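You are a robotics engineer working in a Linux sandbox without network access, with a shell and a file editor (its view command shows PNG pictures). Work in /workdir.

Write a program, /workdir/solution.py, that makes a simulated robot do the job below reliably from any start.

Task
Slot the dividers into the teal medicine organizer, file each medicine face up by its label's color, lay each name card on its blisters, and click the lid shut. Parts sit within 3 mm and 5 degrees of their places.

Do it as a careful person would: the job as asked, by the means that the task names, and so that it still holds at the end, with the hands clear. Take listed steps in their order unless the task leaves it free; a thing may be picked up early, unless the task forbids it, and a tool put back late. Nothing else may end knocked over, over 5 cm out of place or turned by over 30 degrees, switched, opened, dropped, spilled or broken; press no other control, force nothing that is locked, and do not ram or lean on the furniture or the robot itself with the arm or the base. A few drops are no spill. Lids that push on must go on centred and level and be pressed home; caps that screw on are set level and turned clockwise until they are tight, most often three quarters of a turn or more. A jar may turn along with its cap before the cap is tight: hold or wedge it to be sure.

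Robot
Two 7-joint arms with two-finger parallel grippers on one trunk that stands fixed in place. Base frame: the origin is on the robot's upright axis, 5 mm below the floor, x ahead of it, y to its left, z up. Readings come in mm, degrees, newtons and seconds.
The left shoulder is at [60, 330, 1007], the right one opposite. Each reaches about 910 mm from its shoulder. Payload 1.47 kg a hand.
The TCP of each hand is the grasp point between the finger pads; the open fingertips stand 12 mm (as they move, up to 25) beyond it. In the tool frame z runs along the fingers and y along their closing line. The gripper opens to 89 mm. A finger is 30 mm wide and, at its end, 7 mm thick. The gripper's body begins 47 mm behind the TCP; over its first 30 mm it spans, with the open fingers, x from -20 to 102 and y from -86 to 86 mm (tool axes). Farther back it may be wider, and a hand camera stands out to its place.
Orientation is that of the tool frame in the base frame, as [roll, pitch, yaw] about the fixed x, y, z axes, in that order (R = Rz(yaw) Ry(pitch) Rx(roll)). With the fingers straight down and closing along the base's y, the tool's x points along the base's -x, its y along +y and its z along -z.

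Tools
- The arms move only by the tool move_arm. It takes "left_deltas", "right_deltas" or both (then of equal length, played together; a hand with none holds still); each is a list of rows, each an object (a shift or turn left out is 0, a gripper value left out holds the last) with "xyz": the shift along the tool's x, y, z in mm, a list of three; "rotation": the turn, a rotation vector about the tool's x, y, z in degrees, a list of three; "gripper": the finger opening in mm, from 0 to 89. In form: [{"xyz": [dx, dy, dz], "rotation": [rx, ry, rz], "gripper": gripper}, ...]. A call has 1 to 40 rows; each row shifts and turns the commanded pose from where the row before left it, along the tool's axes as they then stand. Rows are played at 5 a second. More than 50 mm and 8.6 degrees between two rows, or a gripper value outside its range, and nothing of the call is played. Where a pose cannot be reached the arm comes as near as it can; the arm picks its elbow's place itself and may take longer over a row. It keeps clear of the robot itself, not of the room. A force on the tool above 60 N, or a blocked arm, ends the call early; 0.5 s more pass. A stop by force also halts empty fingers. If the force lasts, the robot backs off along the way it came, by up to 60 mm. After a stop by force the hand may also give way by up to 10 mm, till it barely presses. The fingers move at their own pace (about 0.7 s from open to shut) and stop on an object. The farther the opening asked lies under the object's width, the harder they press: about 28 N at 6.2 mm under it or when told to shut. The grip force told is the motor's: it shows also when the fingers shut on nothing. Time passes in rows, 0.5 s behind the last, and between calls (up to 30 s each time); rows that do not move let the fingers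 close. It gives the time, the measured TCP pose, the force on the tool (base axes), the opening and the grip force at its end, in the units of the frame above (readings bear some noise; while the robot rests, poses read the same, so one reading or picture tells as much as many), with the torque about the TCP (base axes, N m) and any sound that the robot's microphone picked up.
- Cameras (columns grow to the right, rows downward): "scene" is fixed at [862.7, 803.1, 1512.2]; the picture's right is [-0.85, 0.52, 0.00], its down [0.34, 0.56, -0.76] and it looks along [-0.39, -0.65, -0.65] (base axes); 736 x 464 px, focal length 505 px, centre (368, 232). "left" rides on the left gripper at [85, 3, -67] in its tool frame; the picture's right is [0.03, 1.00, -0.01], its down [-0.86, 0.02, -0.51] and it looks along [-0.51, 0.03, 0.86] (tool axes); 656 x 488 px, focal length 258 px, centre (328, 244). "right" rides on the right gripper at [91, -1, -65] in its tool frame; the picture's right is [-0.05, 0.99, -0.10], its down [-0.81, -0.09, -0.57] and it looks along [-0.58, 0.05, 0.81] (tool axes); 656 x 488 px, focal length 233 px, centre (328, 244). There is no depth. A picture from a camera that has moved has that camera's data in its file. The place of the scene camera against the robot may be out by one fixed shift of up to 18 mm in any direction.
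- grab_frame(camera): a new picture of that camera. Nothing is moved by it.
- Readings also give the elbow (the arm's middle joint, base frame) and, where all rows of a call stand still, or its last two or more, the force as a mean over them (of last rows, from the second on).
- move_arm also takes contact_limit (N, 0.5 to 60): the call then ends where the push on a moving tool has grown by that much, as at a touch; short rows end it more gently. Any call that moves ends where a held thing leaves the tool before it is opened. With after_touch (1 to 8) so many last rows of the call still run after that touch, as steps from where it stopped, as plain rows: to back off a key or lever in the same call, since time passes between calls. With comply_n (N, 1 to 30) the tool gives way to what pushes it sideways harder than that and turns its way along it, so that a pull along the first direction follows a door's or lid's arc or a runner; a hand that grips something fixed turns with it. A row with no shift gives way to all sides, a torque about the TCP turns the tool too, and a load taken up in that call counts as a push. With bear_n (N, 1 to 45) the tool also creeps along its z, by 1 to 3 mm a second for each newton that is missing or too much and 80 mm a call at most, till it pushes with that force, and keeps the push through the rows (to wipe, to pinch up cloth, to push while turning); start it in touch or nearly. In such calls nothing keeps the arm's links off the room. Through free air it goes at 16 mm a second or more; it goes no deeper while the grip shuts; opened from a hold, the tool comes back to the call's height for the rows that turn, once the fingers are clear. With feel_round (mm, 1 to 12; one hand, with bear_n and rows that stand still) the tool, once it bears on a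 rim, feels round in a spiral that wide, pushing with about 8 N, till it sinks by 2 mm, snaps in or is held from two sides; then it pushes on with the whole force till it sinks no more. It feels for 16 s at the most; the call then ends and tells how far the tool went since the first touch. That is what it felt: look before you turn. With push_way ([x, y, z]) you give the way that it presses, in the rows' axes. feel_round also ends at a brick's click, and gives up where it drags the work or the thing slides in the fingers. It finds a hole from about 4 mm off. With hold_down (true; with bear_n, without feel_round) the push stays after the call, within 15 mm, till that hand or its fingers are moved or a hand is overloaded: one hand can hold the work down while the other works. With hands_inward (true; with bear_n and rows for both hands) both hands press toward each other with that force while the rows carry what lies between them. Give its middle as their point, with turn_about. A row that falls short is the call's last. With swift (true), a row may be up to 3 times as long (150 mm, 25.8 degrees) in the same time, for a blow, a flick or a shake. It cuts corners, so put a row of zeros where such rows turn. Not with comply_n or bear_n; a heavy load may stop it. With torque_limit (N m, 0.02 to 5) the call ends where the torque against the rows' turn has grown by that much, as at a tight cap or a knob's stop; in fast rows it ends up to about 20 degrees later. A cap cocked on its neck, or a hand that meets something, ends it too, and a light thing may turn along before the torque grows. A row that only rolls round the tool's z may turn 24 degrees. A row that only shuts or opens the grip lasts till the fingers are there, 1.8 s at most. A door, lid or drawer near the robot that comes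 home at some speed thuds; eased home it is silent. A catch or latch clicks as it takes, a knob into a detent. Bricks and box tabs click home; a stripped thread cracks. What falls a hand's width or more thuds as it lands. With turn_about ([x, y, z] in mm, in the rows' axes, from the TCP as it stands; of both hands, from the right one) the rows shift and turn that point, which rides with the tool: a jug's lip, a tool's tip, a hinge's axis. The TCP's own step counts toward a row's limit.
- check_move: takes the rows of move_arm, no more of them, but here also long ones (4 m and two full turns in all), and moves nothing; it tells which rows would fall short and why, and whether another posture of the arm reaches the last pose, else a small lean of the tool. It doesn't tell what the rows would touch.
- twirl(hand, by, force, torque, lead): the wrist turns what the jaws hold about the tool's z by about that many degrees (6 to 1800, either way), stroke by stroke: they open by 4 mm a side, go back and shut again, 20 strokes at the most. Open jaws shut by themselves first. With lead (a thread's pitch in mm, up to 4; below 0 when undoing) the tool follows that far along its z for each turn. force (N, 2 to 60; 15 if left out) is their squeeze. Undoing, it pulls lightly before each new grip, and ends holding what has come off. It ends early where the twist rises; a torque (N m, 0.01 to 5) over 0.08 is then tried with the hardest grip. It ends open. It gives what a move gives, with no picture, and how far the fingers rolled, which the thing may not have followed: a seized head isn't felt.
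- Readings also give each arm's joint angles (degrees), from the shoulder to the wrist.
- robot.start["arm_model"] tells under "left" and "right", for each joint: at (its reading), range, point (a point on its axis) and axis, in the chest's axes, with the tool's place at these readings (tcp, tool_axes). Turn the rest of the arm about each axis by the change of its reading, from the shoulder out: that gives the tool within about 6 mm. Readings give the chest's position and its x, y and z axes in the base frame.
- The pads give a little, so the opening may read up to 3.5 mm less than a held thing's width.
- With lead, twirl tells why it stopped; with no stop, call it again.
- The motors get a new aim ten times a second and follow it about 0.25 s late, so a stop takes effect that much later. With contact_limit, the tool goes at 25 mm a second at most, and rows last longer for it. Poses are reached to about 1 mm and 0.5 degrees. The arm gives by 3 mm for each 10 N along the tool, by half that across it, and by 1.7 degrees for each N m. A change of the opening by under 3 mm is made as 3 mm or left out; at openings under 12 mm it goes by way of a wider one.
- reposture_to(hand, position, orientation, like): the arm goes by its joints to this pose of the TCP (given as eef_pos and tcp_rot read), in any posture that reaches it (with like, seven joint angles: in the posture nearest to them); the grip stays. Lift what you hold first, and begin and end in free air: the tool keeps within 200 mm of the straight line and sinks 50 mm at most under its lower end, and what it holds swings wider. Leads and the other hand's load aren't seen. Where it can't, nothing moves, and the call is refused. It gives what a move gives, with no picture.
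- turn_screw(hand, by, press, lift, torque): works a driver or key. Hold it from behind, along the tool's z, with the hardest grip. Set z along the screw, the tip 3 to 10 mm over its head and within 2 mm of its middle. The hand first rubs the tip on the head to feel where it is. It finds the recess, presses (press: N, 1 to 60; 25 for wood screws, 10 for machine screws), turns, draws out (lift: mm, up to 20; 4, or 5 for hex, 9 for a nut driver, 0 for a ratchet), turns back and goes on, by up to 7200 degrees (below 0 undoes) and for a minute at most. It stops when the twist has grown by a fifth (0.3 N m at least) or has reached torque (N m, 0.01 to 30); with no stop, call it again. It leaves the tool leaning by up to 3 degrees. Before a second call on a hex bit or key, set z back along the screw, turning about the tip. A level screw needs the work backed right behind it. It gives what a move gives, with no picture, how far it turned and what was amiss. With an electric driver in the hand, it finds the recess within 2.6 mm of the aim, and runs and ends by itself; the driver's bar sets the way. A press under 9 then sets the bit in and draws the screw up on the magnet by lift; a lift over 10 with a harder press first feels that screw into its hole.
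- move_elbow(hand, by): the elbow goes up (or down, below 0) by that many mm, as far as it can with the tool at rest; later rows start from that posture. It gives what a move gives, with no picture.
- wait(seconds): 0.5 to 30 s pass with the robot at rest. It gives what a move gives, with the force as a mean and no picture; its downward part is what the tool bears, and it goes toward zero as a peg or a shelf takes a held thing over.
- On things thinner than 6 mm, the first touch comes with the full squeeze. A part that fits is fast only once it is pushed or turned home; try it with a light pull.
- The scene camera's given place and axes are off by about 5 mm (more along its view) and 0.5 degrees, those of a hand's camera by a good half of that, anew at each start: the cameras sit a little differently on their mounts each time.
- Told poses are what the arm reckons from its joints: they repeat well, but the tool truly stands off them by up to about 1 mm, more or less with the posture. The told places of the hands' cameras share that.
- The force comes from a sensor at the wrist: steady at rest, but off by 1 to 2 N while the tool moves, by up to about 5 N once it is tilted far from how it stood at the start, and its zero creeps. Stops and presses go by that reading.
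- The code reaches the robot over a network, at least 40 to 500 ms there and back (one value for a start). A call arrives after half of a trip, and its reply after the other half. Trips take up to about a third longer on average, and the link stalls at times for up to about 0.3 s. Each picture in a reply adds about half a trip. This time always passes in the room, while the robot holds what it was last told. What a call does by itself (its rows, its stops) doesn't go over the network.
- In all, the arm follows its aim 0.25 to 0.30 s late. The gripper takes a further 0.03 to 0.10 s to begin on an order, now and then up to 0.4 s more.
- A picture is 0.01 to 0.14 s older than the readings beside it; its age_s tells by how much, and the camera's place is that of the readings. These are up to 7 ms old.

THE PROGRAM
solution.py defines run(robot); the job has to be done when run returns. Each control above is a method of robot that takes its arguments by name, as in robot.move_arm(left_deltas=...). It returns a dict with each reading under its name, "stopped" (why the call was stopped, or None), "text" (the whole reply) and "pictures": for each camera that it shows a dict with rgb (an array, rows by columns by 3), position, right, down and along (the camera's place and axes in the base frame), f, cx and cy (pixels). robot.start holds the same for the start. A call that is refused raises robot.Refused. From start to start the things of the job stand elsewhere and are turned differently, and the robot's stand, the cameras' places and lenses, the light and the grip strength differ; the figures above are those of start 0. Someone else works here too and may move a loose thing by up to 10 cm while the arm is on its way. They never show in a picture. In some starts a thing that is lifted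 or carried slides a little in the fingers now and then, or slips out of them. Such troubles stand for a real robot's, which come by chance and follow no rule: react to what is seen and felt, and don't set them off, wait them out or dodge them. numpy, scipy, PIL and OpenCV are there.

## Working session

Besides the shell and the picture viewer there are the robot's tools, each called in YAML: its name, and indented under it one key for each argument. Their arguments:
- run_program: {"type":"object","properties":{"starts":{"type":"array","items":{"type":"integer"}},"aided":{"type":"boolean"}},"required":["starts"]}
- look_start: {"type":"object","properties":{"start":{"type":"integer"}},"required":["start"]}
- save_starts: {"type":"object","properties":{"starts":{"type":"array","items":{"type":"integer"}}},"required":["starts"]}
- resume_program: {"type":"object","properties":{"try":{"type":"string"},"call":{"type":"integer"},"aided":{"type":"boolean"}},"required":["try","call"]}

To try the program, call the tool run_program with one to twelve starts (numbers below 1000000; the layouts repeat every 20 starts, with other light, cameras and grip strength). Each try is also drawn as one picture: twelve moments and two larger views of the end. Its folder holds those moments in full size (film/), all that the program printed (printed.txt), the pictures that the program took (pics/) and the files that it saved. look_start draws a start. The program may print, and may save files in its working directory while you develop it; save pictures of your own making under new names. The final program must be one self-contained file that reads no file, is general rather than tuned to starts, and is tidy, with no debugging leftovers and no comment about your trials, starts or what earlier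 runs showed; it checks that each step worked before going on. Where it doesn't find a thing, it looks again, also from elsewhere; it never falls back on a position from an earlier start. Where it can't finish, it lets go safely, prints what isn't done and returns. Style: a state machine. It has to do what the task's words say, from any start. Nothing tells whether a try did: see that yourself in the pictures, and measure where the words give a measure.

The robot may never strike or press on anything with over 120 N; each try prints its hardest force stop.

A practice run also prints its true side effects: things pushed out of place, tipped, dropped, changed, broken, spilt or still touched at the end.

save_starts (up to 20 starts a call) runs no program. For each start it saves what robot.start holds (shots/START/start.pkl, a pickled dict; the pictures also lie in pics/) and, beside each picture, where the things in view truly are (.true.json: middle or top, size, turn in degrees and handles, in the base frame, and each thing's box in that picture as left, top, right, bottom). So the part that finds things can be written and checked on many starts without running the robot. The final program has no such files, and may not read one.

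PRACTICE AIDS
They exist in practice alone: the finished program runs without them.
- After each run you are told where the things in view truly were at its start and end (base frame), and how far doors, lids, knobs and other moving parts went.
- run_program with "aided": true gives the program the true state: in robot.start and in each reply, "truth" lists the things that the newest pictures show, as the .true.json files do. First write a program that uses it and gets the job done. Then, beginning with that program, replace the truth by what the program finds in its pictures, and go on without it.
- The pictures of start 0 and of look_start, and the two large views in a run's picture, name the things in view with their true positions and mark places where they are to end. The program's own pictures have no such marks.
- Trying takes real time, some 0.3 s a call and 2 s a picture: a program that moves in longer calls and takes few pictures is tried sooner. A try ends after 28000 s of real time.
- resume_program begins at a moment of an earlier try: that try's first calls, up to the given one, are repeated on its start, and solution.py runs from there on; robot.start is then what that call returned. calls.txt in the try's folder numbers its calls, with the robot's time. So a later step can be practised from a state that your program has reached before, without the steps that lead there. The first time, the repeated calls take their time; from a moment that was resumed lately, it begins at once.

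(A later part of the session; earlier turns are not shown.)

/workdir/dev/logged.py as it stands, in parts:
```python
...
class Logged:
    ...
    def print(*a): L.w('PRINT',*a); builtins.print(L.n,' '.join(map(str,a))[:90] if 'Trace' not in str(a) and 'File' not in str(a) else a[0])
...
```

run_program:
  starts: [600,601,602,603,604,605,606,607,608,609,610,611]

```text
start 600: the program ran to its end; ended at 538 s after 309 calls; force stops 1, the hardest at 60 N; side effects: none; picture: runs/030_start600/film.png
truly, at the start (base frame, mm): teal medicine organizer middle [544.0, 198.0, 846.0], turned -99.0 degrees; white divider middle [505.0, 38.0, 843.0], turned 126.0 degrees; white divider middle [534.0, -9.0, 848.0], turned 126.0 degrees; white divider middle [553.0, -35.0, 848.0], turned 126.0 degrees; white divider middle [571.0, -61.0, 848.0], turned 126.0 degrees; cold and cough carton middle [491.0, 491.0, 837.0], turned 44.0 degrees; antacid tub middle [550.0, 478.0, 841.0], turned -92.0 degrees; lip gel pot middle [611.0, 391.0, 837.0], turned -134.0 degrees; blue blister bundle middle [461.0, 562.0, 836.0], turned 87.0 degrees; cramp relief card middle [665.0, -131.0, 841.0], turned -92.0 degrees; green blister bundle middle [556.0, 554.0, 836.0], turned -50.0 degrees; gas relief card middle [672.0, 27.0, 841.0], turned -92.0 degrees; pink blister bundle middle [499.0, 379.0, 836.0], turned 179.0 degrees; allergy relief card middle [669.0, -52.0, 841.0], turned -92.0 degrees; divider holder middle [543.0, -22.0, 833.0], turned -54.0 degrees; teal medicine organizer lid middle [664.0, 179.0, 936.0], turned to 122.0 degrees (shut 0.0, open 122.0)
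truly, at the end (base frame, mm): teal medicine organizer middle [546.0, 198.0, 846.0], turned -99.0 degrees; white divider middle [589.0, 229.0, 847.0], turned 81.0 degrees; white divider middle [578.0, 155.0, 847.0], turned 81.0 degrees; white divider middle [516.0, 241.0, 847.0], turned -99.0 degrees; white divider middle [505.0, 166.0, 847.0], turned -98.0 degrees; cold and cough carton middle [594.0, 268.0, 841.0], turned 81.0 degrees; antacid tub middle [583.0, 191.0, 845.0], turned -90.0 degrees; lip gel pot middle [571.0, 118.0, 841.0], turned -140.0 degrees; blue blister bundle middle [522.0, 279.0, 840.0], turned 82.0 degrees; cramp relief card middle [522.0, 277.0, 851.0], turned -99.0 degrees; green blister bundle middle [510.0, 202.0, 840.0], turned -99.0 degrees; gas relief card middle [510.0, 202.0, 851.0], turned -99.0 degrees; pink blister bundle middle [499.0, 129.0, 840.0], turned -99.0 degrees; allergy relief card middle [498.0, 128.0, 851.0], turned -99.0 degrees
truly, parts that move: teal medicine organizer lid turns from 0 (shut) to 122 (open) degrees: 122 at the start, -0 to 122 on the way, -0 at the end; scale tare button slides from 0 (shut) to 2 (open) mm: -0 at the start, -0 to -0 on the way, -0 at the end; print key slides from 0 (shut) to 2 (open) mm: -0 at the start, -0 to -0 on the way, -0 at the end; next name key slides from 0 (shut) to 2 (open) mm: -0 at the start, -0 to -0 on the way, -0 at the end; thermometer key slides from 0 (shut) to 1 (open) mm: -0 at the start, -0 to -0 on the way, -0 at the end
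308 The organizer is filled and shut.

start 601: the program ran to its end; ended at 608 s after 349 calls; force stops 0; side effects: none; picture: runs/030_start601/film.png
truly, at the start (base frame, mm): teal medicine organizer middle [537.0, 139.0, 850.0], turned -90.0 degrees; white divider middle [496.0, -84.0, 852.0], turned 93.0 degrees; white divider middle [498.0, -116.0, 852.0], turned 93.0 degrees; white divider middle [499.0, -148.0, 852.0], turned 93.0 degrees; white divider middle [501.0, -180.0, 852.0], turned 93.0 degrees; cold and cough carton middle [600.0, 419.0, 841.0], turned 138.0 degrees; antacid tub middle [446.0, 296.0, 845.0], turned -154.0 degrees; lip gel pot middle [495.0, 454.0, 841.0], turned 22.0 degrees; blue blister bundle middle [546.0, 498.0, 839.0], turned -180.0 degrees; cramp relief card middle [615.0, -231.0, 844.0], turned -102.0 degrees; green blister bundle middle [436.0, 406.0, 839.0], turned -87.0 degrees; gas relief card middle [650.0, -62.0, 844.0], turned -102.0 degrees; pink blister bundle middle [590.0, 348.0, 839.0], turned -177.0 degrees; allergy relief card middle [633.0, -146.0, 844.0], turned -102.0 degrees; teal medicine organizer lid middle [658.0, 140.0, 940.0], turned to 122.0 degrees (shut 0.0, open 122.0); divider holder middle [498.0, -132.0, 836.0], turned -87.0 degrees
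truly, at the end (base frame, mm): teal medicine organizer middle [540.0, 137.0, 850.0], turned -90.0 degrees; white divider middle [578.0, 175.0, 851.0], turned 90.0 degrees; white divider middle [504.0, 99.0, 851.0], turned 90.0 degrees; white divider middle [504.0, 175.0, 851.0], turned 90.0 degrees; white divider middle [577.0, 100.0, 851.0], turned -90.0 degrees; cold and cough carton middle [579.0, 212.0, 845.0], turned 91.0 degrees; antacid tub middle [577.0, 137.0, 849.0], turned -165.0 degrees; lip gel pot middle [578.0, 62.0, 845.0], turned 12.0 degrees; blue blister bundle middle [504.0, 211.0, 843.0], turned 91.0 degrees; cramp relief card middle [504.0, 213.0, 855.0], turned -90.0 degrees; green blister bundle middle [505.0, 137.0, 843.0], turned -89.0 degrees; gas relief card middle [505.0, 138.0, 855.0], turned -90.0 degrees; pink blister bundle middle [504.0, 62.0, 843.0], turned -89.0 degrees; allergy relief card middle [504.0, 62.0, 855.0], turned -90.0 degrees; sponge middle [669.0, 576.0, 845.0]
truly, parts that move: teal medicine organizer lid turns from 0 (shut) to 122 (open) degrees: 122 at the start, -0 to 122 on the way, -0 at the end; scale tare button slides from 0 (shut) to 2 (open) mm: -0 at the start, -0 to -0 on the way, -0 at the end; thermometer key slides from 0 (shut) to 2 (open) mm: -0 at the start, -0 to -0 on the way, -0 at the end; print key slides from 0 (shut) to 2 (open) mm: -0 at the start, -0 to -0 on the way, -0 at the end
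114 grasp: the fingers missed the yellow pot
348 The organizer is filled and shut.

start 602: the program ran to its end; ended at 552 s after 306 calls; force stops 0; side effects: none; picture: runs/030_start602/film.png
truly, at the start (base frame, mm): teal medicine organizer middle [475.0, 122.0, 842.0], turned -83.0 degrees; white divider middle [462.0, -45.0, 844.0], turned 89.0 degrees; white divider middle [461.0, -77.0, 844.0], turned 89.0 degrees; white divider middle [461.0, -109.0, 844.0], turned 89.0 degrees; white divider middle [464.0, -163.0, 839.0], turned 93.0 degrees; cold and cough carton middle [594.0, 310.0, 833.0], turned -50.0 degrees; antacid tub middle [524.0, 379.0, 837.0], turned -127.0 degrees; lip gel pot middle [431.0, 325.0, 833.0], turned -109.0 degrees; blue blister bundle middle [449.0, 452.0, 831.0], turned -35.0 degrees; cramp relief card middle [601.0, -146.0, 835.0], turned -90.0 degrees; green blister bundle middle [654.0, 490.0, 831.0], turned 179.0 degrees; gas relief card middle [601.0, 13.0, 835.0], turned -90.0 degrees; pink blister bundle middle [509.0, 286.0, 831.0], turned 46.0 degrees; allergy relief card middle [601.0, -66.0, 835.0], turned -90.0 degrees; divider holder middle [461.0, -93.0, 828.0], turned -91.0 degrees; teal medicine organizer lid middle [595.0, 137.0, 932.0], turned to 122.0 degrees (shut 0.0, open 122.0)
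truly, at the end (base frame, mm): teal medicine organizer middle [475.0, 124.0, 842.0], turned -83.0 degrees; white divider middle [443.0, 83.0, 843.0], turned 97.0 degrees; white divider middle [435.0, 157.0, 843.0], turned 97.0 degrees; white divider middle [516.0, 92.0, 843.0], turned 97.0 degrees; white divider middle [508.0, 166.0, 843.0], turned -83.0 degrees; cold and cough carton middle [504.0, 203.0, 837.0], turned -83.0 degrees; antacid tub middle [512.0, 128.0, 841.0], turned -130.0 degrees; lip gel pot middle [521.0, 55.0, 837.0], turned -105.0 degrees; blue blister bundle middle [431.0, 193.0, 835.0], turned -83.0 degrees; cramp relief card middle [430.0, 195.0, 847.0], turned -83.0 degrees; green blister bundle middle [440.0, 119.0, 835.0], turned 97.0 degrees; gas relief card middle [438.0, 121.0, 847.0], turned -83.0 degrees; pink blister bundle middle [448.0, 45.0, 835.0], turned 97.0 degrees; allergy relief card middle [448.0, 46.0, 847.0], turned -84.0 degrees; softgel blister middle [573.0, -505.0, 824.0], turned -98.0 degrees; softgel blister middle [638.0, -458.0, 824.0], turned -93.0 degrees
truly, parts that move: teal medicine organizer lid turns from 0 (shut) to 122 (open) degrees: 122 at the start, 0 to 122 on the way, -0 at the end; scale tare button slides from 0 (shut) to 2 (open) mm: -0 at the start, -0 to -0 on the way, -0 at the end; thermometer key slides from 0 (shut) to 1 (open) mm: -0 at the start, -0 to -0 on the way, -0 at the end; print key slides from 0 (shut) to 2 (open) mm: -0 at the start, -0 to -0 on the way, -0 at the end; next name key slides from 0 (shut) to 2 (open) mm: -0 at the start, -0 to -0 on the way, -0 at the end; printer power key slides from 0 (shut) to 2 (open) mm: -0 at the start, -0 to -0 on the way, -0 at the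 end; left drawer slides from 0 (shut) to 340 (open) mm: 0 at the start, 0 to 0 on the way, 0 at the end
305 The organizer is filled and shut.

start 603: the program ran to its end; ended at 528 s after 307 calls; force stops 0; side effects: none; picture: runs/030_start603/film.png
truly, at the start (base frame, mm): teal medicine organizer middle [493.0, 166.0, 837.0], turned -80.0 degrees; white divider middle [440.0, -35.0, 839.0], turned 88.0 degrees; white divider middle [439.0, -67.0, 839.0], turned 88.0 degrees; white divider middle [437.0, -98.0, 839.0], turned 88.0 degrees; white divider middle [436.0, -130.0, 839.0], turned 88.0 degrees; cold and cough carton middle [569.0, 515.0, 828.0], turned -24.0 degrees; antacid tub middle [398.0, 364.0, 832.0], turned 107.0 degrees; lip gel pot middle [486.0, 353.0, 828.0], turned 97.0 degrees; blue blister bundle middle [354.0, 464.0, 827.0], turned 91.0 degrees; cramp relief card middle [605.0, -210.0, 831.0], turned -62.0 degrees; green blister bundle middle [413.0, 502.0, 827.0], turned 74.0 degrees; gas relief card middle [524.0, -59.0, 831.0], turned -62.0 degrees; pink blister bundle middle [443.0, 419.0, 827.0], turned 22.0 degrees; allergy relief card middle [564.0, -134.0, 831.0], turned -62.0 degrees; divider holder middle [438.0, -82.0, 824.0], turned -92.0 degrees; teal medicine organizer lid middle [612.0, 188.0, 928.0], turned to 122.0 degrees (shut 0.0, open 122.0)
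truly, at the end (base frame, mm): teal medicine organizer middle [496.0, 167.0, 837.0], turned -80.0 degrees; white divider middle [526.0, 211.0, 838.0], turned 101.0 degrees; white divider middle [468.0, 124.0, 838.0], turned 100.0 degrees; white divider middle [455.0, 198.0, 838.0], turned 100.0 degrees; white divider middle [540.0, 137.0, 838.0], turned 100.0 degrees; cold and cough carton middle [521.0, 247.0, 832.0], turned -80.0 degrees; antacid tub middle [533.0, 174.0, 836.0], turned 105.0 degrees; lip gel pot middle [545.0, 100.0, 832.0], turned 92.0 degrees; blue blister bundle middle [448.0, 234.0, 831.0], turned 100.0 degrees; cramp relief card middle [446.0, 235.0, 842.0], turned -80.0 degrees; green blister bundle middle [462.0, 161.0, 831.0], turned 100.0 degrees; gas relief card middle [461.0, 162.0, 842.0], turned -80.0 degrees; pink blister bundle middle [474.0, 88.0, 831.0], turned 101.0 degrees; allergy relief card middle [474.0, 87.0, 842.0], turned -80.0 degrees; sponge middle [644.0, 591.0, 833.0]
truly, parts that move: teal medicine organizer lid turns from 0 (shut) to 122 (open) degrees: 122 at the start, -0 to 122 on the way, -0 at the end; scale tare button slides from 0 (shut) to 2 (open) mm: -0 at the start, -0 to -0 on the way, -0 at the end; print key slides from 0 (shut) to 2 (open) mm: -0 at the start, -0 to -0 on the way, -0 at the end; printer power key slides from 0 (shut) to 2 (open) mm: -0 at the start, -0 to -0 on the way, -0 at the end; next name key slides from 0 (shut) to 2 (open) mm: -0 at the start, -0 to -0 on the way, -0 at the end; left drawer slides from 0 (shut) to 340 (open) mm: 0 at the start, 0 to 0 on the way, 0 at the end; thermometer key slides from 0 (shut) to 2 (open) mm: -0 at the start, -0 to -0 on the way, -0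 at the end
306 The organizer is filled and shut.

start 604: the program ran to its end; ended at 598 s after 349 calls; force stops 0; side effects: none; picture: runs/030_start604/film.png
truly, at the start (base frame, mm): teal medicine organizer middle [419.0, 71.0, 847.0], turned -91.0 degrees; white divider middle [368.0, -128.0, 844.0], turned 93.0 degrees; white divider middle [352.0, -179.0, 849.0], turned 96.0 degrees; white divider middle [356.0, -211.0, 849.0], turned 96.0 degrees; white divider middle [359.0, -243.0, 849.0], turned 96.0 degrees; cold and cough carton middle [566.0, 210.0, 838.0], turned -94.0 degrees; antacid tub middle [505.0, 416.0, 842.0], turned 99.0 degrees; lip gel pot middle [382.0, 253.0, 838.0], turned -84.0 degrees; blue blister bundle middle [437.0, 320.0, 837.0], turned 35.0 degrees; cramp relief card middle [446.0, -271.0, 841.0], turned -101.0 degrees; green blister bundle middle [533.0, 302.0, 837.0], turned -11.0 degrees; gas relief card middle [478.0, -104.0, 841.0], turned -101.0 degrees; pink blister bundle middle [443.0, 237.0, 837.0], turned -144.0 degrees; allergy relief card middle [462.0, -188.0, 841.0], turned -101.0 degrees; divider holder middle [354.0, -195.0, 834.0], turned -84.0 degrees; card rest middle [462.0, -188.0, 834.0], turned -101.0 degrees
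truly, at the end (base frame, mm): teal medicine organizer middle [420.0, 71.0, 847.0], turned -91.0 degrees; white divider middle [458.0, 108.0, 848.0], turned 89.0 degrees; white divider middle [382.0, 35.0, 848.0], turned 89.0 degrees; white divider middle [384.0, 110.0, 848.0], turned 88.0 degrees; white divider middle [456.0, 33.0, 848.0], turned -92.0 degrees; cold and cough carton middle [460.0, 147.0, 842.0], turned -92.0 degrees; antacid tub middle [456.0, 69.0, 846.0], turned 95.0 degrees; lip gel pot middle [455.0, -4.0, 843.0], turned -63.0 degrees; blue blister bundle middle [386.0, 147.0, 841.0], turned 89.0 degrees; cramp relief card middle [386.0, 147.0, 852.0], turned -92.0 degrees; green blister bundle middle [383.0, 71.0, 841.0], turned -92.0 degrees; gas relief card middle [384.0, 72.0, 852.0], turned -91.0 degrees; pink blister bundle middle [382.0, -4.0, 841.0], turned -92.0 degrees; allergy relief card middle [383.0, -2.0, 852.0], turned -92.0 degrees; softgel blister middle [499.0, -567.0, 830.0], turned -20.0 degrees; digital thermometer middle [508.0, -391.0, 832.0], turned -59.0 degrees
truly, parts that move: teal medicine organizer lid turns from 0 (shut) to 122 (open) degrees: 122 at the start, -0 to 122 on the way, -0 at the end; scale tare button slides from 0 (shut) to 2 (open) mm: -0 at the start, -0 to -0 on the way, -0 at the end; next name key slides from 0 (shut) to 2 (open) mm: -0 at the start, -0 to -0 on the way, -0 at the end; printer power key slides from 0 (shut) to 2 (open) mm: -0 at the start, -0 to -0 on the way, -0 at the end; left drawer slides from 0 (shut) to 340 (open) mm: 0 at the start, 0 to 0 on the way, 0 at the end; thermometer key slides from 0 (shut) to 1 (open) mm: -0 at the start, -0 to -0 on the way, -0 at the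 end
158 check: the pink blister bundle is off its place
237 check: the red carton is off its place
237 choose: no red carton is seen where a hand can take it
348 The organizer is filled and shut.

start 605: the program ran to its end; ended at 604 s after 340 calls; force stops 0; side effects: none; picture: runs/030_start605/film.png
truly, at the start (base frame, mm): teal medicine organizer middle [508.0, 175.0, 842.0], turned -82.0 degrees; white divider middle [478.0, -54.0, 844.0], turned 94.0 degrees; white divider middle [480.0, -86.0, 844.0], turned 94.0 degrees; white divider middle [482.0, -118.0, 844.0], turned 94.0 degrees; white divider middle [484.0, -149.0, 844.0], turned 94.0 degrees; cold and cough carton middle [438.0, 459.0, 833.0], turned -49.0 degrees; antacid tub middle [533.0, 367.0, 837.0], turned 176.0 degrees; lip gel pot middle [372.0, 505.0, 833.0], turned -2.0 degrees; blue blister bundle middle [403.0, 330.0, 832.0], turned -157.0 degrees; cramp relief card middle [624.0, -126.0, 837.0], turned -95.0 degrees; green blister bundle middle [378.0, 404.0, 832.0], turned -145.0 degrees; gas relief card middle [638.0, 28.0, 837.0], turned -95.0 degrees; pink blister bundle middle [561.0, 585.0, 832.0], turned 152.0 degrees; allergy relief card middle [631.0, -49.0, 837.0], turned -95.0 degrees; divider holder middle [481.0, -102.0, 829.0], turned -86.0 degrees; card rest middle [631.0, -49.0, 829.0], turned -95.0 degrees
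truly, at the end (base frame, mm): teal medicine organizer middle [510.0, 177.0, 842.0], turned -83.0 degrees; white divider middle [542.0, 219.0, 843.0], turned 98.0 degrees; white divider middle [551.0, 144.0, 843.0], turned 97.0 degrees; white divider middle [478.0, 135.0, 843.0], turned 97.0 degrees; white divider middle [469.0, 210.0, 843.0], turned 97.0 degrees; cold and cough carton middle [538.0, 257.0, 837.0], turned -83.0 degrees; antacid tub middle [547.0, 181.0, 841.0], turned -180.0 degrees; lip gel pot middle [556.0, 107.0, 837.0], turned -18.0 degrees; cramp relief card middle [465.0, 246.0, 847.0], turned -83.0 degrees; green blister bundle middle [474.0, 172.0, 836.0], turned -82.0 degrees; gas relief card middle [474.0, 171.0, 847.0], turned -83.0 degrees; pink blister bundle middle [485.0, 97.0, 836.0], turned 97.0 degrees; allergy relief card middle [484.0, 97.0, 847.0], turned -83.0 degrees; sponge middle [646.0, 668.0, 838.0]
truly, parts that move: teal medicine organizer lid turns from 0 (shut) to 122 (open) degrees: 122 at the start, -0 to 122 on the way, -0 at the end; scale tare button slides from 0 (shut) to 2 (open) mm: -0 at the start, -0 to -0 on the way, -0 at the end; thermometer key slides from 0 (shut) to 1 (open) mm: -0 at the start, -0 to -0 on the way, -0 at the end; print key slides from 0 (shut) to 2 (open) mm: -0 at the start, -0 to -0 on the way, -0 at the end
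74 grasp: the white divider slipped out of the fingers
339 The organizer is filled and shut.

start 606: the program ran to its end; ended at 667 s after 395 calls; force stops 0; side effects: none; picture: runs/030_start606/film.png
truly, at the start (base frame, mm): teal medicine organizer middle [554.0, 30.0, 843.0], turned -100.0 degrees; white divider middle [487.0, -170.0, 845.0], turned 88.0 degrees; white divider middle [486.0, -202.0, 845.0], turned 88.0 degrees; white divider middle [485.0, -234.0, 845.0], turned 88.0 degrees; white divider middle [484.0, -266.0, 845.0], turned 88.0 degrees; cold and cough carton middle [572.0, 197.0, 834.0], turned 70.0 degrees; antacid tub middle [713.0, 251.0, 838.0], turned 80.0 degrees; lip gel pot middle [650.0, 194.0, 834.0], turned 10.0 degrees; blue blister bundle middle [529.0, 330.0, 833.0], turned -127.0 degrees; cramp relief card middle [574.0, -330.0, 838.0], turned -103.0 degrees; green blister bundle middle [633.0, 415.0, 833.0], turned -158.0 degrees; gas relief card middle [608.0, -181.0, 838.0], turned -103.0 degrees; pink blister bundle middle [648.0, 275.0, 833.0], turned -34.0 degrees; allergy relief card middle [591.0, -256.0, 838.0], turned -103.0 degrees; divider holder middle [486.0, -218.0, 830.0], turned -92.0 degrees; card rest middle [591.0, -256.0, 830.0], turned -103.0 degrees
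truly, at the end (base frame, mm): teal medicine organizer middle [552.0, 30.0, 843.0], turned -100.0 degrees; white divider middle [595.0, 60.0, 844.0], turned -100.0 degrees; white divider middle [582.0, -14.0, 844.0], turned -100.0 degrees; white divider middle [523.0, 73.0, 844.0], turned 79.0 degrees; white divider middle [510.0, -1.0, 844.0], turned 79.0 degrees; cold and cough carton middle [602.0, 96.0, 838.0], turned 80.0 degrees; antacid tub middle [588.0, 23.0, 842.0], turned 160.0 degrees; lip gel pot middle [575.0, -51.0, 838.0], turned 0.0 degrees; blue blister bundle middle [530.0, 111.0, 837.0], turned -100.0 degrees; cramp relief card middle [530.0, 111.0, 848.0], turned -101.0 degrees; green blister bundle middle [517.0, 36.0, 837.0], turned -100.0 degrees; gas relief card middle [516.0, 36.0, 848.0], turned -100.0 degrees; pink blister bundle middle [503.0, -38.0, 837.0], turned -100.0 degrees; allergy relief card middle [503.0, -38.0, 848.0], turned -101.0 degrees; divider holder middle [486.0, -219.0, 830.0], turned -93.0 degrees
truly, parts that move: teal medicine organizer lid turns from 0 (shut) to 122 (open) degrees: 122 at the start, 0 to 122 on the way, -0 at the end; scale tare button slides from 0 (shut) to 2 (open) mm: -0 at the start, -0 to -0 on the way, -0 at the end; printer power key slides from 0 (shut) to 2 (open) mm: -0 at the start, -0 to -0 on the way, -0 at the end; next name key slides from 0 (shut) to 2 (open) mm: -0 at the start, -0 to -0 on the way, -0 at the end; print key slides from 0 (shut) to 2 (open) mm: -0 at the start, -0 to -0 on the way, -0 at the end; left drawer slides from 0 (shut) to 340 (open) mm: 0 at the start, 0 to 0 on the way, 0 at the end
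231 grasp: the hand met something on its way to the pink name card
279 grasp: the fingers missed the pink name card
394 The organizer is filled and shut.

start 607: the program ran to its end; ended at 735 s after 387 calls; force stops 0; side effects: none; picture: runs/030_start607/film.png
truly, at the start (base frame, mm): teal medicine organizer middle [371.0, -79.0, 840.0], turned -99.0 degrees; white divider middle [308.0, -257.0, 837.0], turned 99.0 degrees; white divider middle [331.0, -307.0, 842.0], turned 98.0 degrees; white divider middle [335.0, -338.0, 842.0], turned 98.0 degrees; white divider middle [340.0, -370.0, 842.0], turned 98.0 degrees; cold and cough carton middle [470.0, 172.0, 831.0], turned 124.0 degrees; antacid tub middle [522.0, 263.0, 835.0], turned 34.0 degrees; lip gel pot middle [463.0, 70.0, 831.0], turned -166.0 degrees; blue blister bundle middle [395.0, 158.0, 830.0], turned 138.0 degrees; cramp relief card middle [438.0, -450.0, 835.0], turned -99.0 degrees; green blister bundle middle [394.0, 255.0, 830.0], turned -25.0 degrees; gas relief card middle [465.0, -281.0, 835.0], turned -99.0 degrees; pink blister bundle middle [360.0, 97.0, 830.0], turned -54.0 degrees; allergy relief card middle [451.0, -366.0, 835.0], turned -99.0 degrees; divider holder middle [333.0, -323.0, 827.0], turned -82.0 degrees; teal medicine organizer lid middle [491.0, -97.0, 931.0], turned to 122.0 degrees (shut 0.0, open 122.0)
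truly, at the end (base frame, mm): teal medicine organizer middle [374.0, -79.0, 840.0], turned -99.0 degrees; white divider middle [417.0, -48.0, 841.0], turned -99.0 degrees; white divider middle [404.0, -122.0, 841.0], turned -99.0 degrees; white divider middle [344.0, -36.0, 841.0], turned 81.0 degrees; white divider middle [332.0, -110.0, 841.0], turned 81.0 degrees; cold and cough carton middle [423.0, -12.0, 835.0], turned 81.0 degrees; antacid tub middle [409.0, -86.0, 839.0], turned 36.0 degrees; lip gel pot middle [399.0, -157.0, 836.0], turned 143.0 degrees; blue blister bundle middle [349.0, 1.0, 834.0], turned 82.0 degrees; cramp relief card middle [350.0, 1.0, 845.0], turned -99.0 degrees; green blister bundle middle [338.0, -72.0, 834.0], turned -98.0 degrees; gas relief card middle [337.0, -73.0, 845.0], turned -99.0 degrees; pink blister bundle middle [326.0, -148.0, 834.0], turned -98.0 degrees; allergy relief card middle [326.0, -148.0, 845.0], turned -99.0 degrees; digital thermometer middle [486.0, -514.0, 825.0], turned -99.0 degrees; thermometer key middle [494.0, -468.0, 831.0], slid to -0.0 (shut 0.0, open 2.0)
truly, parts that move: teal medicine organizer lid turns from 0 (shut) to 122 (open) degrees: 122 at the start, -0 to 122 on the way, -0 at the end; scale tare button slides from 0 (shut) to 2 (open) mm: -0 at the start, -0 to -0 on the way, -0 at the end; thermometer key slides from 0 (shut) to 2 (open) mm: -0 at the start, -0 to -0 on the way, -0 at the end; printer power key slides from 0 (shut) to 2 (open) mm: -0 at the start, -0 to -0 on the way, -0 at the end; next name key slides from 0 (shut) to 2 (open) mm: -0 at the start, -0 to -0 on the way, -0 at the end; left drawer slides from 0 (shut) to 340 (open) mm: 0 at the start, 0 to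 0 on the way, 0 at the end; print key slides from 0 (shut) to 2 (open) mm: -0 at the start, -0 to -0 on the way, -0 at the end
176 grasp: the fingers missed the blue blister bundle
213 grasp: the blue blister bundle slipped out of the fingers
386 The organizer is filled and shut.

start 608: the program ran to its end; ended at 506 s after 304 calls; force stops 0; side effects: none; picture: runs/030_start608/film.png
truly, at the start (base frame, mm): teal medicine organizer middle [475.0, 32.0, 845.0], turned -87.0 degrees; white divider middle [402.0, -123.0, 847.0], turned 95.0 degrees; white divider middle [405.0, -155.0, 847.0], turned 95.0 degrees; white divider middle [408.0, -187.0, 847.0], turned 95.0 degrees; white divider middle [404.0, -237.0, 842.0], turned 94.0 degrees; cold and cough carton middle [444.0, 213.0, 836.0], turned -169.0 degrees; antacid tub middle [374.0, 282.0, 840.0], turned 11.0 degrees; lip gel pot middle [530.0, 372.0, 836.0], turned 127.0 degrees; blue blister bundle middle [470.0, 322.0, 834.0], turned -76.0 degrees; cramp relief card middle [555.0, -295.0, 839.0], turned -85.0 degrees; green blister bundle middle [547.0, 205.0, 834.0], turned 146.0 degrees; gas relief card middle [539.0, -124.0, 839.0], turned -85.0 degrees; pink blister bundle middle [397.0, 387.0, 834.0], turned 164.0 degrees; allergy relief card middle [547.0, -209.0, 839.0], turned -85.0 degrees; divider holder middle [406.0, -171.0, 831.0], turned -85.0 degrees; teal medicine organizer lid middle [595.0, 38.0, 935.0], turned to 122.0 degrees (shut 0.0, open 122.0)
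truly, at the end (base frame, mm): teal medicine organizer middle [476.0, 32.0, 845.0], turned -86.0 degrees; white divider middle [516.0, -2.0, 846.0], turned 94.0 degrees; white divider middle [443.0, -7.0, 846.0], turned 94.0 degrees; white divider middle [438.0, 67.0, 846.0], turned 95.0 degrees; white divider middle [511.0, 72.0, 846.0], turned -86.0 degrees; cold and cough carton middle [508.0, 111.0, 840.0], turned -86.0 degrees; antacid tub middle [513.0, 35.0, 844.0], turned 6.0 degrees; lip gel pot middle [519.0, -40.0, 840.0], turned 128.0 degrees; blue blister bundle middle [436.0, 106.0, 838.0], turned -86.0 degrees; cramp relief card middle [436.0, 105.0, 850.0], turned -86.0 degrees; green blister bundle middle [440.0, 30.0, 838.0], turned 94.0 degrees; gas relief card middle [440.0, 30.0, 850.0], turned -85.0 degrees; pink blister bundle middle [445.0, -46.0, 838.0], turned 94.0 degrees; allergy relief card middle [445.0, -46.0, 850.0], turned -85.0 degrees; sponge middle [597.0, 529.0, 840.0]
truly, parts that move: teal medicine organizer lid turns from 0 (shut) to 122 (open) degrees: 122 at the start, -0 to 122 on the way, -0 at the end; scale tare button slides from 0 (shut) to 2 (open) mm: -0 at the start, -0 to -0 on the way, -0 at the end; print key slides from 0 (shut) to 2 (open) mm: -0 at the start, -0 to -0 on the way, -0 at the end; next name key slides from 0 (shut) to 2 (open) mm: -0 at the start, -0 to -0 on the way, -0 at the end; left drawer slides from 0 (shut) to 340 (open) mm: 0 at the start, 0 to 0 on the way, 0 at the end; printer power key slides from 0 (shut) to 2 (open) mm: -0 at the start, -0 to -0 on the way, -0 at the end
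303 The organizer is filled and shut.

start 609: the program ran to its end; ended at 779 s after 434 calls; force stops 0; side effects: none; picture: runs/030_start609/film.png
truly, at the start (base frame, mm): teal medicine organizer middle [430.0, -10.0, 844.0], turned -87.0 degrees; white divider middle [384.0, -173.0, 846.0], turned 98.0 degrees; white divider middle [389.0, -205.0, 846.0], turned 98.0 degrees; white divider middle [394.0, -236.0, 846.0], turned 98.0 degrees; white divider middle [398.0, -268.0, 846.0], turned 98.0 degrees; cold and cough carton middle [477.0, 166.0, 835.0], turned -10.0 degrees; antacid tub middle [376.0, 196.0, 839.0], turned -144.0 degrees; lip gel pot middle [362.0, 307.0, 835.0], turned -78.0 degrees; blue blister bundle middle [551.0, 356.0, 834.0], turned 73.0 degrees; cramp relief card middle [529.0, -345.0, 838.0], turned -85.0 degrees; green blister bundle middle [376.0, 373.0, 834.0], turned -109.0 degrees; gas relief card middle [516.0, -192.0, 838.0], turned -85.0 degrees; pink blister bundle middle [474.0, 242.0, 834.0], turned 90.0 degrees; allergy relief card middle [523.0, -268.0, 838.0], turned -85.0 degrees; teal medicine organizer lid middle [551.0, -5.0, 934.0], turned to 122.0 degrees (shut 0.0, open 122.0); divider holder middle [391.0, -220.0, 831.0], turned -82.0 degrees
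truly, at the end (base frame, mm): teal medicine organizer middle [436.0, -8.0, 844.0], turned -89.0 degrees; white divider middle [472.0, 31.0, 845.0], turned -89.0 degrees; white divider middle [401.0, -46.0, 845.0], turned 91.0 degrees; white divider middle [399.0, 29.0, 845.0], turned 91.0 degrees; white divider middle [474.0, -45.0, 845.0], turned -89.0 degrees; cold and cough carton middle [472.0, 69.0, 839.0], turned -89.0 degrees; antacid tub middle [474.0, -6.0, 843.0], turned -151.0 degrees; lip gel pot middle [475.0, -82.0, 839.0], turned -76.0 degrees; blue blister bundle middle [398.0, 67.0, 838.0], turned 91.0 degrees; cramp relief card middle [397.0, 65.0, 849.0], turned -88.0 degrees; green blister bundle middle [399.0, -9.0, 838.0], turned -89.0 degrees; gas relief card middle [399.0, -9.0, 849.0], turned -89.0 degrees; pink blister bundle middle [401.0, -84.0, 838.0], turned 91.0 degrees; allergy relief card middle [402.0, -84.0, 849.0], turned -89.0 degrees; divider holder middle [391.0, -221.0, 831.0], turned -82.0 degrees; sponge middle [643.0, 513.0, 839.0]
truly, parts that move: teal medicine organizer lid turns from 0 (shut) to 122 (open) degrees: 122 at the start, -0 to 122 on the way, -0 at the end; scale tare button slides from 0 (shut) to 2 (open) mm: -0 at the start, -0 to -0 on the way, -0 at the end; print key slides from 0 (shut) to 2 (open) mm: -0 at the start, -0 to -0 on the way, -0 at the end; next name key slides from 0 (shut) to 2 (open) mm: -0 at the start, -0 to -0 on the way, -0 at the end; thermometer key slides from 0 (shut) to 2 (open) mm: -0 at the start, -0 to -0 on the way, -0 at the end; left drawer slides from 0 (shut) to 340 (open) mm: 0 at the start, 0 to 0 on the way, 0 at the end
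37 carry: the white divider slipped out of the fingers
103 place: the white divider does not go down to its seat
433 The organizer is filled and shut.

start 610: the program ran to its end; ended at 576 s after 322 calls; force stops 0; side effects: none; picture: runs/030_start610/film.png
truly, at the start (base frame, mm): teal medicine organizer middle [436.0, 85.0, 848.0], turned -88.0 degrees; white divider middle [428.0, -101.0, 850.0], turned 65.0 degrees; white divider middle [414.0, -130.0, 850.0], turned 65.0 degrees; white divider middle [401.0, -159.0, 850.0], turned 65.0 degrees; white divider middle [370.0, -207.0, 845.0], turned 61.0 degrees; cold and cough carton middle [557.0, 486.0, 839.0], turned 23.0 degrees; antacid tub middle [436.0, 496.0, 843.0], turned 159.0 degrees; lip gel pot middle [576.0, 247.0, 839.0], turned 157.0 degrees; blue blister bundle middle [440.0, 331.0, 837.0], turned 102.0 degrees; cramp relief card middle [514.0, -281.0, 842.0], turned -86.0 degrees; green blister bundle middle [510.0, 272.0, 837.0], turned -130.0 degrees; gas relief card middle [501.0, -109.0, 842.0], turned -86.0 degrees; pink blister bundle middle [475.0, 448.0, 837.0], turned -117.0 degrees; allergy relief card middle [508.0, -195.0, 842.0], turned -86.0 degrees; teal medicine organizer lid middle [557.0, 89.0, 938.0], turned to 122.0 degrees (shut 0.0, open 122.0); divider holder middle [407.0, -144.0, 834.0], turned -115.0 degrees
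truly, at the end (base frame, mm): teal medicine organizer middle [441.0, 87.0, 848.0], turned -87.0 degrees; white divider middle [479.0, 51.0, 849.0], turned 93.0 degrees; white divider middle [406.0, 48.0, 849.0], turned 92.0 degrees; white divider middle [403.0, 122.0, 849.0], turned 93.0 degrees; white divider middle [476.0, 126.0, 849.0], turned 92.0 degrees; cold and cough carton middle [476.0, 163.0, 843.0], turned 93.0 degrees; antacid tub middle [477.0, 89.0, 847.0], turned -143.0 degrees; lip gel pot middle [482.0, 14.0, 843.0], turned -99.0 degrees; blue blister bundle middle [401.0, 160.0, 841.0], turned 93.0 degrees; cramp relief card middle [402.0, 160.0, 853.0], turned -88.0 degrees; green blister bundle middle [405.0, 85.0, 841.0], turned -88.0 degrees; gas relief card middle [404.0, 85.0, 853.0], turned -88.0 degrees; pink blister bundle middle [407.0, 9.0, 841.0], turned -87.0 degrees; allergy relief card middle [407.0, 10.0, 853.0], turned -88.0 degrees; softgel blister middle [509.0, -517.0, 831.0], turned -89.0 degrees; green carton flap middle [587.0, -569.0, 835.0], turned to 62.0 degrees (shut 0.0, open 95.0)
truly, parts that move: teal medicine organizer lid turns from 0 (shut) to 122 (open) degrees: 122 at the start, -0 to 122 on the way, -0 at the end; green carton flap turns from 0 (shut) to 95 (open) degrees: 62 at the start, 62 to 62 on the way, 62 at the end; printer power key slides from 0 (shut) to 2 (open) mm: -0 at the start, -0 to -0 on the way, -0 at the end; scale tare button slides from 0 (shut) to 2 (open) mm: -0 at the start, -0 to -0 on the way, -0 at the end; thermometer key slides from 0 (shut) to 2 (open) mm: -0 at the start, -0 to -0 on the way, -0 at the end; print key slides from 0 (shut) to 2 (open) mm: -0 at the start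, -0 to -0 on the way, -0 at the end; next name key slides from 0 (shut) to 2 (open) mm: -0 at the start, -0 to -0 on the way, -0 at the end; left drawer slides from 0 (shut) to 340 (open) mm: 0 at the start, 0 to 0 on the way, 0 at the end
196 check: the yellow pot is off its place
321 The organizer is filled and shut.

start 611: the program ran to its end; ended at 973 s after 458 calls; force stops 0; side effects: none; picture: runs/030_start611/film.png
truly, at the start (base frame, mm): teal medicine organizer middle [409.0, 19.0, 837.0], turned -93.0 degrees; white divider middle [393.0, -188.0, 839.0], turned 87.0 degrees; white divider middle [391.0, -220.0, 839.0], turned 87.0 degrees; white divider middle [389.0, -252.0, 839.0], turned -93.0 degrees; white divider middle [387.0, -284.0, 839.0], turned 87.0 degrees; cold and cough carton middle [458.0, 300.0, 828.0], turned 159.0 degrees; antacid tub middle [612.0, 329.0, 832.0], turned -177.0 degrees; lip gel pot middle [487.0, 165.0, 828.0], turned -136.0 degrees; blue blister bundle middle [439.0, 227.0, 826.0], turned -17.0 degrees; cramp relief card middle [525.0, -348.0, 831.0], turned -99.0 degrees; green blister bundle middle [450.0, 376.0, 826.0], turned 163.0 degrees; gas relief card middle [552.0, -178.0, 831.0], turned -99.0 degrees; pink blister bundle middle [527.0, 234.0, 826.0], turned -88.0 degrees; allergy relief card middle [538.0, -263.0, 831.0], turned -99.0 degrees; divider holder middle [390.0, -236.0, 823.0], turned -93.0 degrees; teal medicine organizer lid middle [530.0, 14.0, 927.0], turned to 122.0 degrees (shut 0.0, open 122.0)
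truly, at the end (base frame, mm): teal medicine organizer middle [423.0, 15.0, 837.0], turned -93.0 degrees; white divider middle [462.0, 50.0, 838.0], turned 87.0 degrees; white divider middle [384.0, -20.0, 838.0], turned 86.0 degrees; white divider middle [389.0, 55.0, 838.0], turned -94.0 degrees; white divider middle [458.0, -25.0, 838.0], turned -93.0 degrees; cold and cough carton middle [463.0, 88.0, 832.0], turned 87.0 degrees; antacid tub middle [460.0, 13.0, 836.0], turned -173.0 degrees; lip gel pot middle [455.0, -63.0, 832.0], turned -26.0 degrees; blue blister bundle middle [391.0, 93.0, 830.0], turned -93.0 degrees; cramp relief card middle [392.0, 94.0, 842.0], turned -94.0 degrees; green blister bundle middle [386.0, 17.0, 830.0], turned 87.0 degrees; gas relief card middle [388.0, 17.0, 842.0], turned -94.0 degrees; pink blister bundle middle [382.0, -58.0, 830.0], turned -93.0 degrees; allergy relief card middle [382.0, -58.0, 842.0], turned -94.0 degrees; digital thermometer middle [572.0, -479.0, 822.0], turned -63.0 degrees; divider holder middle [390.0, -241.0, 823.0], turned -93.0 degrees
truly, parts that move: teal medicine organizer lid turns from 0 (shut) to 122 (open) degrees: 122 at the start, -0 to 122 on the way, -0 at the end; scale tare button slides from 0 (shut) to 2 (open) mm: -0 at the start, -0 to -0 on the way, -0 at the end; print key slides from 0 (shut) to 2 (open) mm: -0 at the start, -0 to -0 on the way, -0 at the end; next name key slides from 0 (shut) to 2 (open) mm: -0 at the start, -0 to -0 on the way, -0 at the end; thermometer key slides from 0 (shut) to 1 (open) mm: -0 at the start, -0 to -0 on the way, -0 at the end; left drawer slides from 0 (shut) to 340 (open) mm: 0 at the start, 0 to 0 on the way, 0 at the end;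 soap dispenser pump slides from 0 (shut) to 13 (open) mm: -0 at the start, -0 to -0 on the way, -0 at the end
39 carry: the white divider slipped out of the fingers
78 hand_over: the white divider slipped out of the fingers
169 carry: the white divider slipped out of the fingers
457 The organizer is filled and shut.
```

```bash
cd /workdir && ls runs/030_start600 && cat > dev/endchk.py <<'EOF'
"""stdin lines: start: box x y yaw ; then x y [yaw] for 4 dividers, carton, tub, pot, blue, card, green, card, pink, card"""
import sys, numpy as np
names=['d']*4+['carton','tub','pot','blue','bcard','green','gcard','pink','pcard']
seat={'carton':(36.7,75.4),'tub':(36.7,0),'pot':(36.7,-75.4),'blue':(-36.7,75.4),'bcard':(-36.7,75.4),'green':(-36.7,0),'gcard':(-36.7,0),'pink':(-36.7,-75.4),'pcard':(-36.7,-75.4)}
allv={}
for ln in sys.stdin:
    if not ln.strip(): continue
    s,r=ln.split(':'); P=[[float(x) for x in p.split()] for p in r.split(';')]
    bx,by,yaw=P[0]; 
    # best rigid fit of yaw within the rounding, by the dividers
    def loc(p,yaw):
        a=np.radians(yaw+90); d=np.array(p[:2])-(bx,by); return np.array([d@(np.cos(a),np.sin(a))-0.5,d@(-np.sin(a),np.cos(a))])
    out=[]
    for n,p in zip(names,P[1:]):
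        if not p: continue
        q=loc(p,yaw); t=seat.get(n) or (36.7*np.sign(q[0]),37.7*np.sign(q[1])); e=q-t
        allv.setdefault(n,[]).append(e)
        out.append((np.hypot(*e),n,e,abs((p[2]-yaw+45)%90-45) if len(p)>2 else 0))
    out.sort(key=lambda o:-o[0]); print(s,*('%s %.1f (%.1f %.1f)'%(o[1],o[0],*o[2]) for o in out[:3]),'yaw',max(o[3] for o in out))
if len(sys.argv)>1:
    for n,v in allv.items(): print(n,np.round(np.mean(v,0),2),np.round(np.std(v,0),2))
EOF
cat > tmp/end030.txt <<'EOF'
600: 546 198 -99;589 229 81;578 155 81;516 241 -99;505 166 -98;594 268 81;583 191;571 118;522 279 82;522 277 -99;510 202 -99;510 202 -99;499 129 -99;498 128 -99
601: 540 137 -90;578 175 90;504 99 90;504 175 90;577 100 -90;579 212 91;577 137;578 62;504 211 91;504 213 -90;505 137 -89;505 138 -90;504 62 -89;504 62 -90
602: 475 124 -83;443 83 97;435 157 97;516 92 97;508 166 -83;504 203 -83;512 128;521 55;431 193 -83;430 195 -83;440 119 97;438 121 -83;448 45 97;448 46 -84
603: 496 167 -80;526 211 101;468 124 100;455 198 100;540 137 100;521 247 -80;533 174;545 100;448 234 100;446 235 -80;462 161 100;461 162 -80;474 88 101;474 87 -80
604: 420 71 -91;458 108 89;382 35 89;384 110 88;456 33 -92;460 147 -92;456 69;455 -4;386 147 89;386 147 -92;383 71 -92;384 72 -91;382 -4 -92;383 -2 -92
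605: 510 177 -83;542 219 98;551 144 97;478 135 97;469 210 97;538 257 -83;547 181;556 107;;465 246 -83;474 172 -82;474 171 -83;485 97 97;484 97 -83
606: 552 30 -100;595 60 -100;582 -14 -100;523 73 79;510 -1 79;602 96 80;588 23;575 -51;530 111 -100;530 111 -101;517 36 -100;516 36 -100;503 -38 -100;503 -38 -101
607: 374 -79 -99;417 -48 -99;404 -122 -99;344 -36 81;332 -110 81;423 -12 81;409 -86;399 -157;349 1 82;350 1 -99;338 -72 -98;337 -73 -99;326 -148 -98;326 -148 -99
608: 476 32 -86;516 -2 94;443 -7 94;438 67 95;511 72 -86;508 111 -86;513 35;519 -40;436 106 -86;436 105 -86;440 30 94;440 30 -85;445 -46 94;445 -46 -85
609: 436 -8 -89;472 31 -89;401 -46 91;399 29 91;474 -45 -89;472 69 -89;474 -6;475 -82;398 67 91;397 65 -88;399 -9 -89;399 -9 -89;401 -84 91;402 -84 -89
610: 441 87 -87;479 51 93;406 48 92;403 122 93;476 126 92;476 163 93;477 89;482 14;401 160 93;402 160 -88;405 85 -88;404 85 -88;407 9 -87;407 10 -88
611: 423 15 -93;462 50 87;384 -20 86;389 55 -94;458 -25 -93;463 88 87;460 13;455 -63;391 93 -93;392 94 -94;386 17 87;388 17 -94;382 -58 -93;382 -58 -94
EOF
python3 dev/endchk.py s < tmp/end030.txt
```

```text
calls.txt
film
film.png
log.pkl
log.txt
pics
printed.txt
solution.py
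600 green 1.7 (0.0 -1.7) gcard 1.7 (0.0 -1.7) carton 1.5 (-0.7 1.2) yaw 1.0
601 carton 1.8 (1.8 -0.4) gcard 1.6 (1.2 1.0) blue 1.4 (0.2 -1.4) yaw 1.0
602 blue 1.8 (0.9 -1.6) gcard 1.8 (-0.9 1.5) carton 1.3 (1.2 -0.5) yaw 1.0
603 green 1.7 (1.7 -0.0) pink 1.6 (0.8 1.4) carton 1.6 (1.3 -1.0) yaw 1.0
604 carton 2.0 (1.5 1.3) pcard 1.8 (0.5 1.8) tub 1.8 (-1.2 -1.4) yaw 1.0
605 pink 1.9 (1.6 -1.0) gcard 1.6 (-0.3 -1.6) bcard 1.4 (-0.1 -1.4) yaw 1.0
606 carton 1.8 (0.6 -1.7) tub 0.8 (-0.5 -0.6) blue 0.7 (0.5 0.5) yaw 1.0
607 pot 2.3 (-0.3 2.3) tub 2.1 (-1.5 -1.4) carton 1.7 (0.7 -1.6) yaw 1.0
608 blue 1.9 (1.5 1.2) bcard 1.4 (1.4 0.2) d 1.2 (0.6 1.1) yaw 1.0
609 bcard 2.3 (-1.5 -1.7) tub 1.6 (0.8 1.3) carton 1.0 (0.1 1.0) yaw 1.0
610 carton 2.2 (1.7 -1.3) pink 2.0 (-1.8 -0.7) pcard 1.8 (-1.8 0.3) yaw 1.0
611 bcard 2.2 (1.1 1.9) pot 1.4 (-1.2 -0.8) d 1.2 (-0.9 0.7) yaw 1.0
d [0.02 0.12] [0.58 0.48]
carton [ 0.64 -0.14] [0.88 1.09]
tub [-0.26 -0.28] [0.69 0.79]
pot [-0.13  0.58] [0.58 0.75]
blue [ 0.28 -0.1 ] [0.66 0.9 ]
bcard [ 0.22 -0.07] [0.85 0.96]
green [ 0.14 -0.2 ] [0.79 0.69]
gcard [-0.07  0.07] [0.79 0.94]
pink [-0.1  -0.01] [0.84 0.58]
pcard [-0.09  0.15] [0.72 0.78]
```

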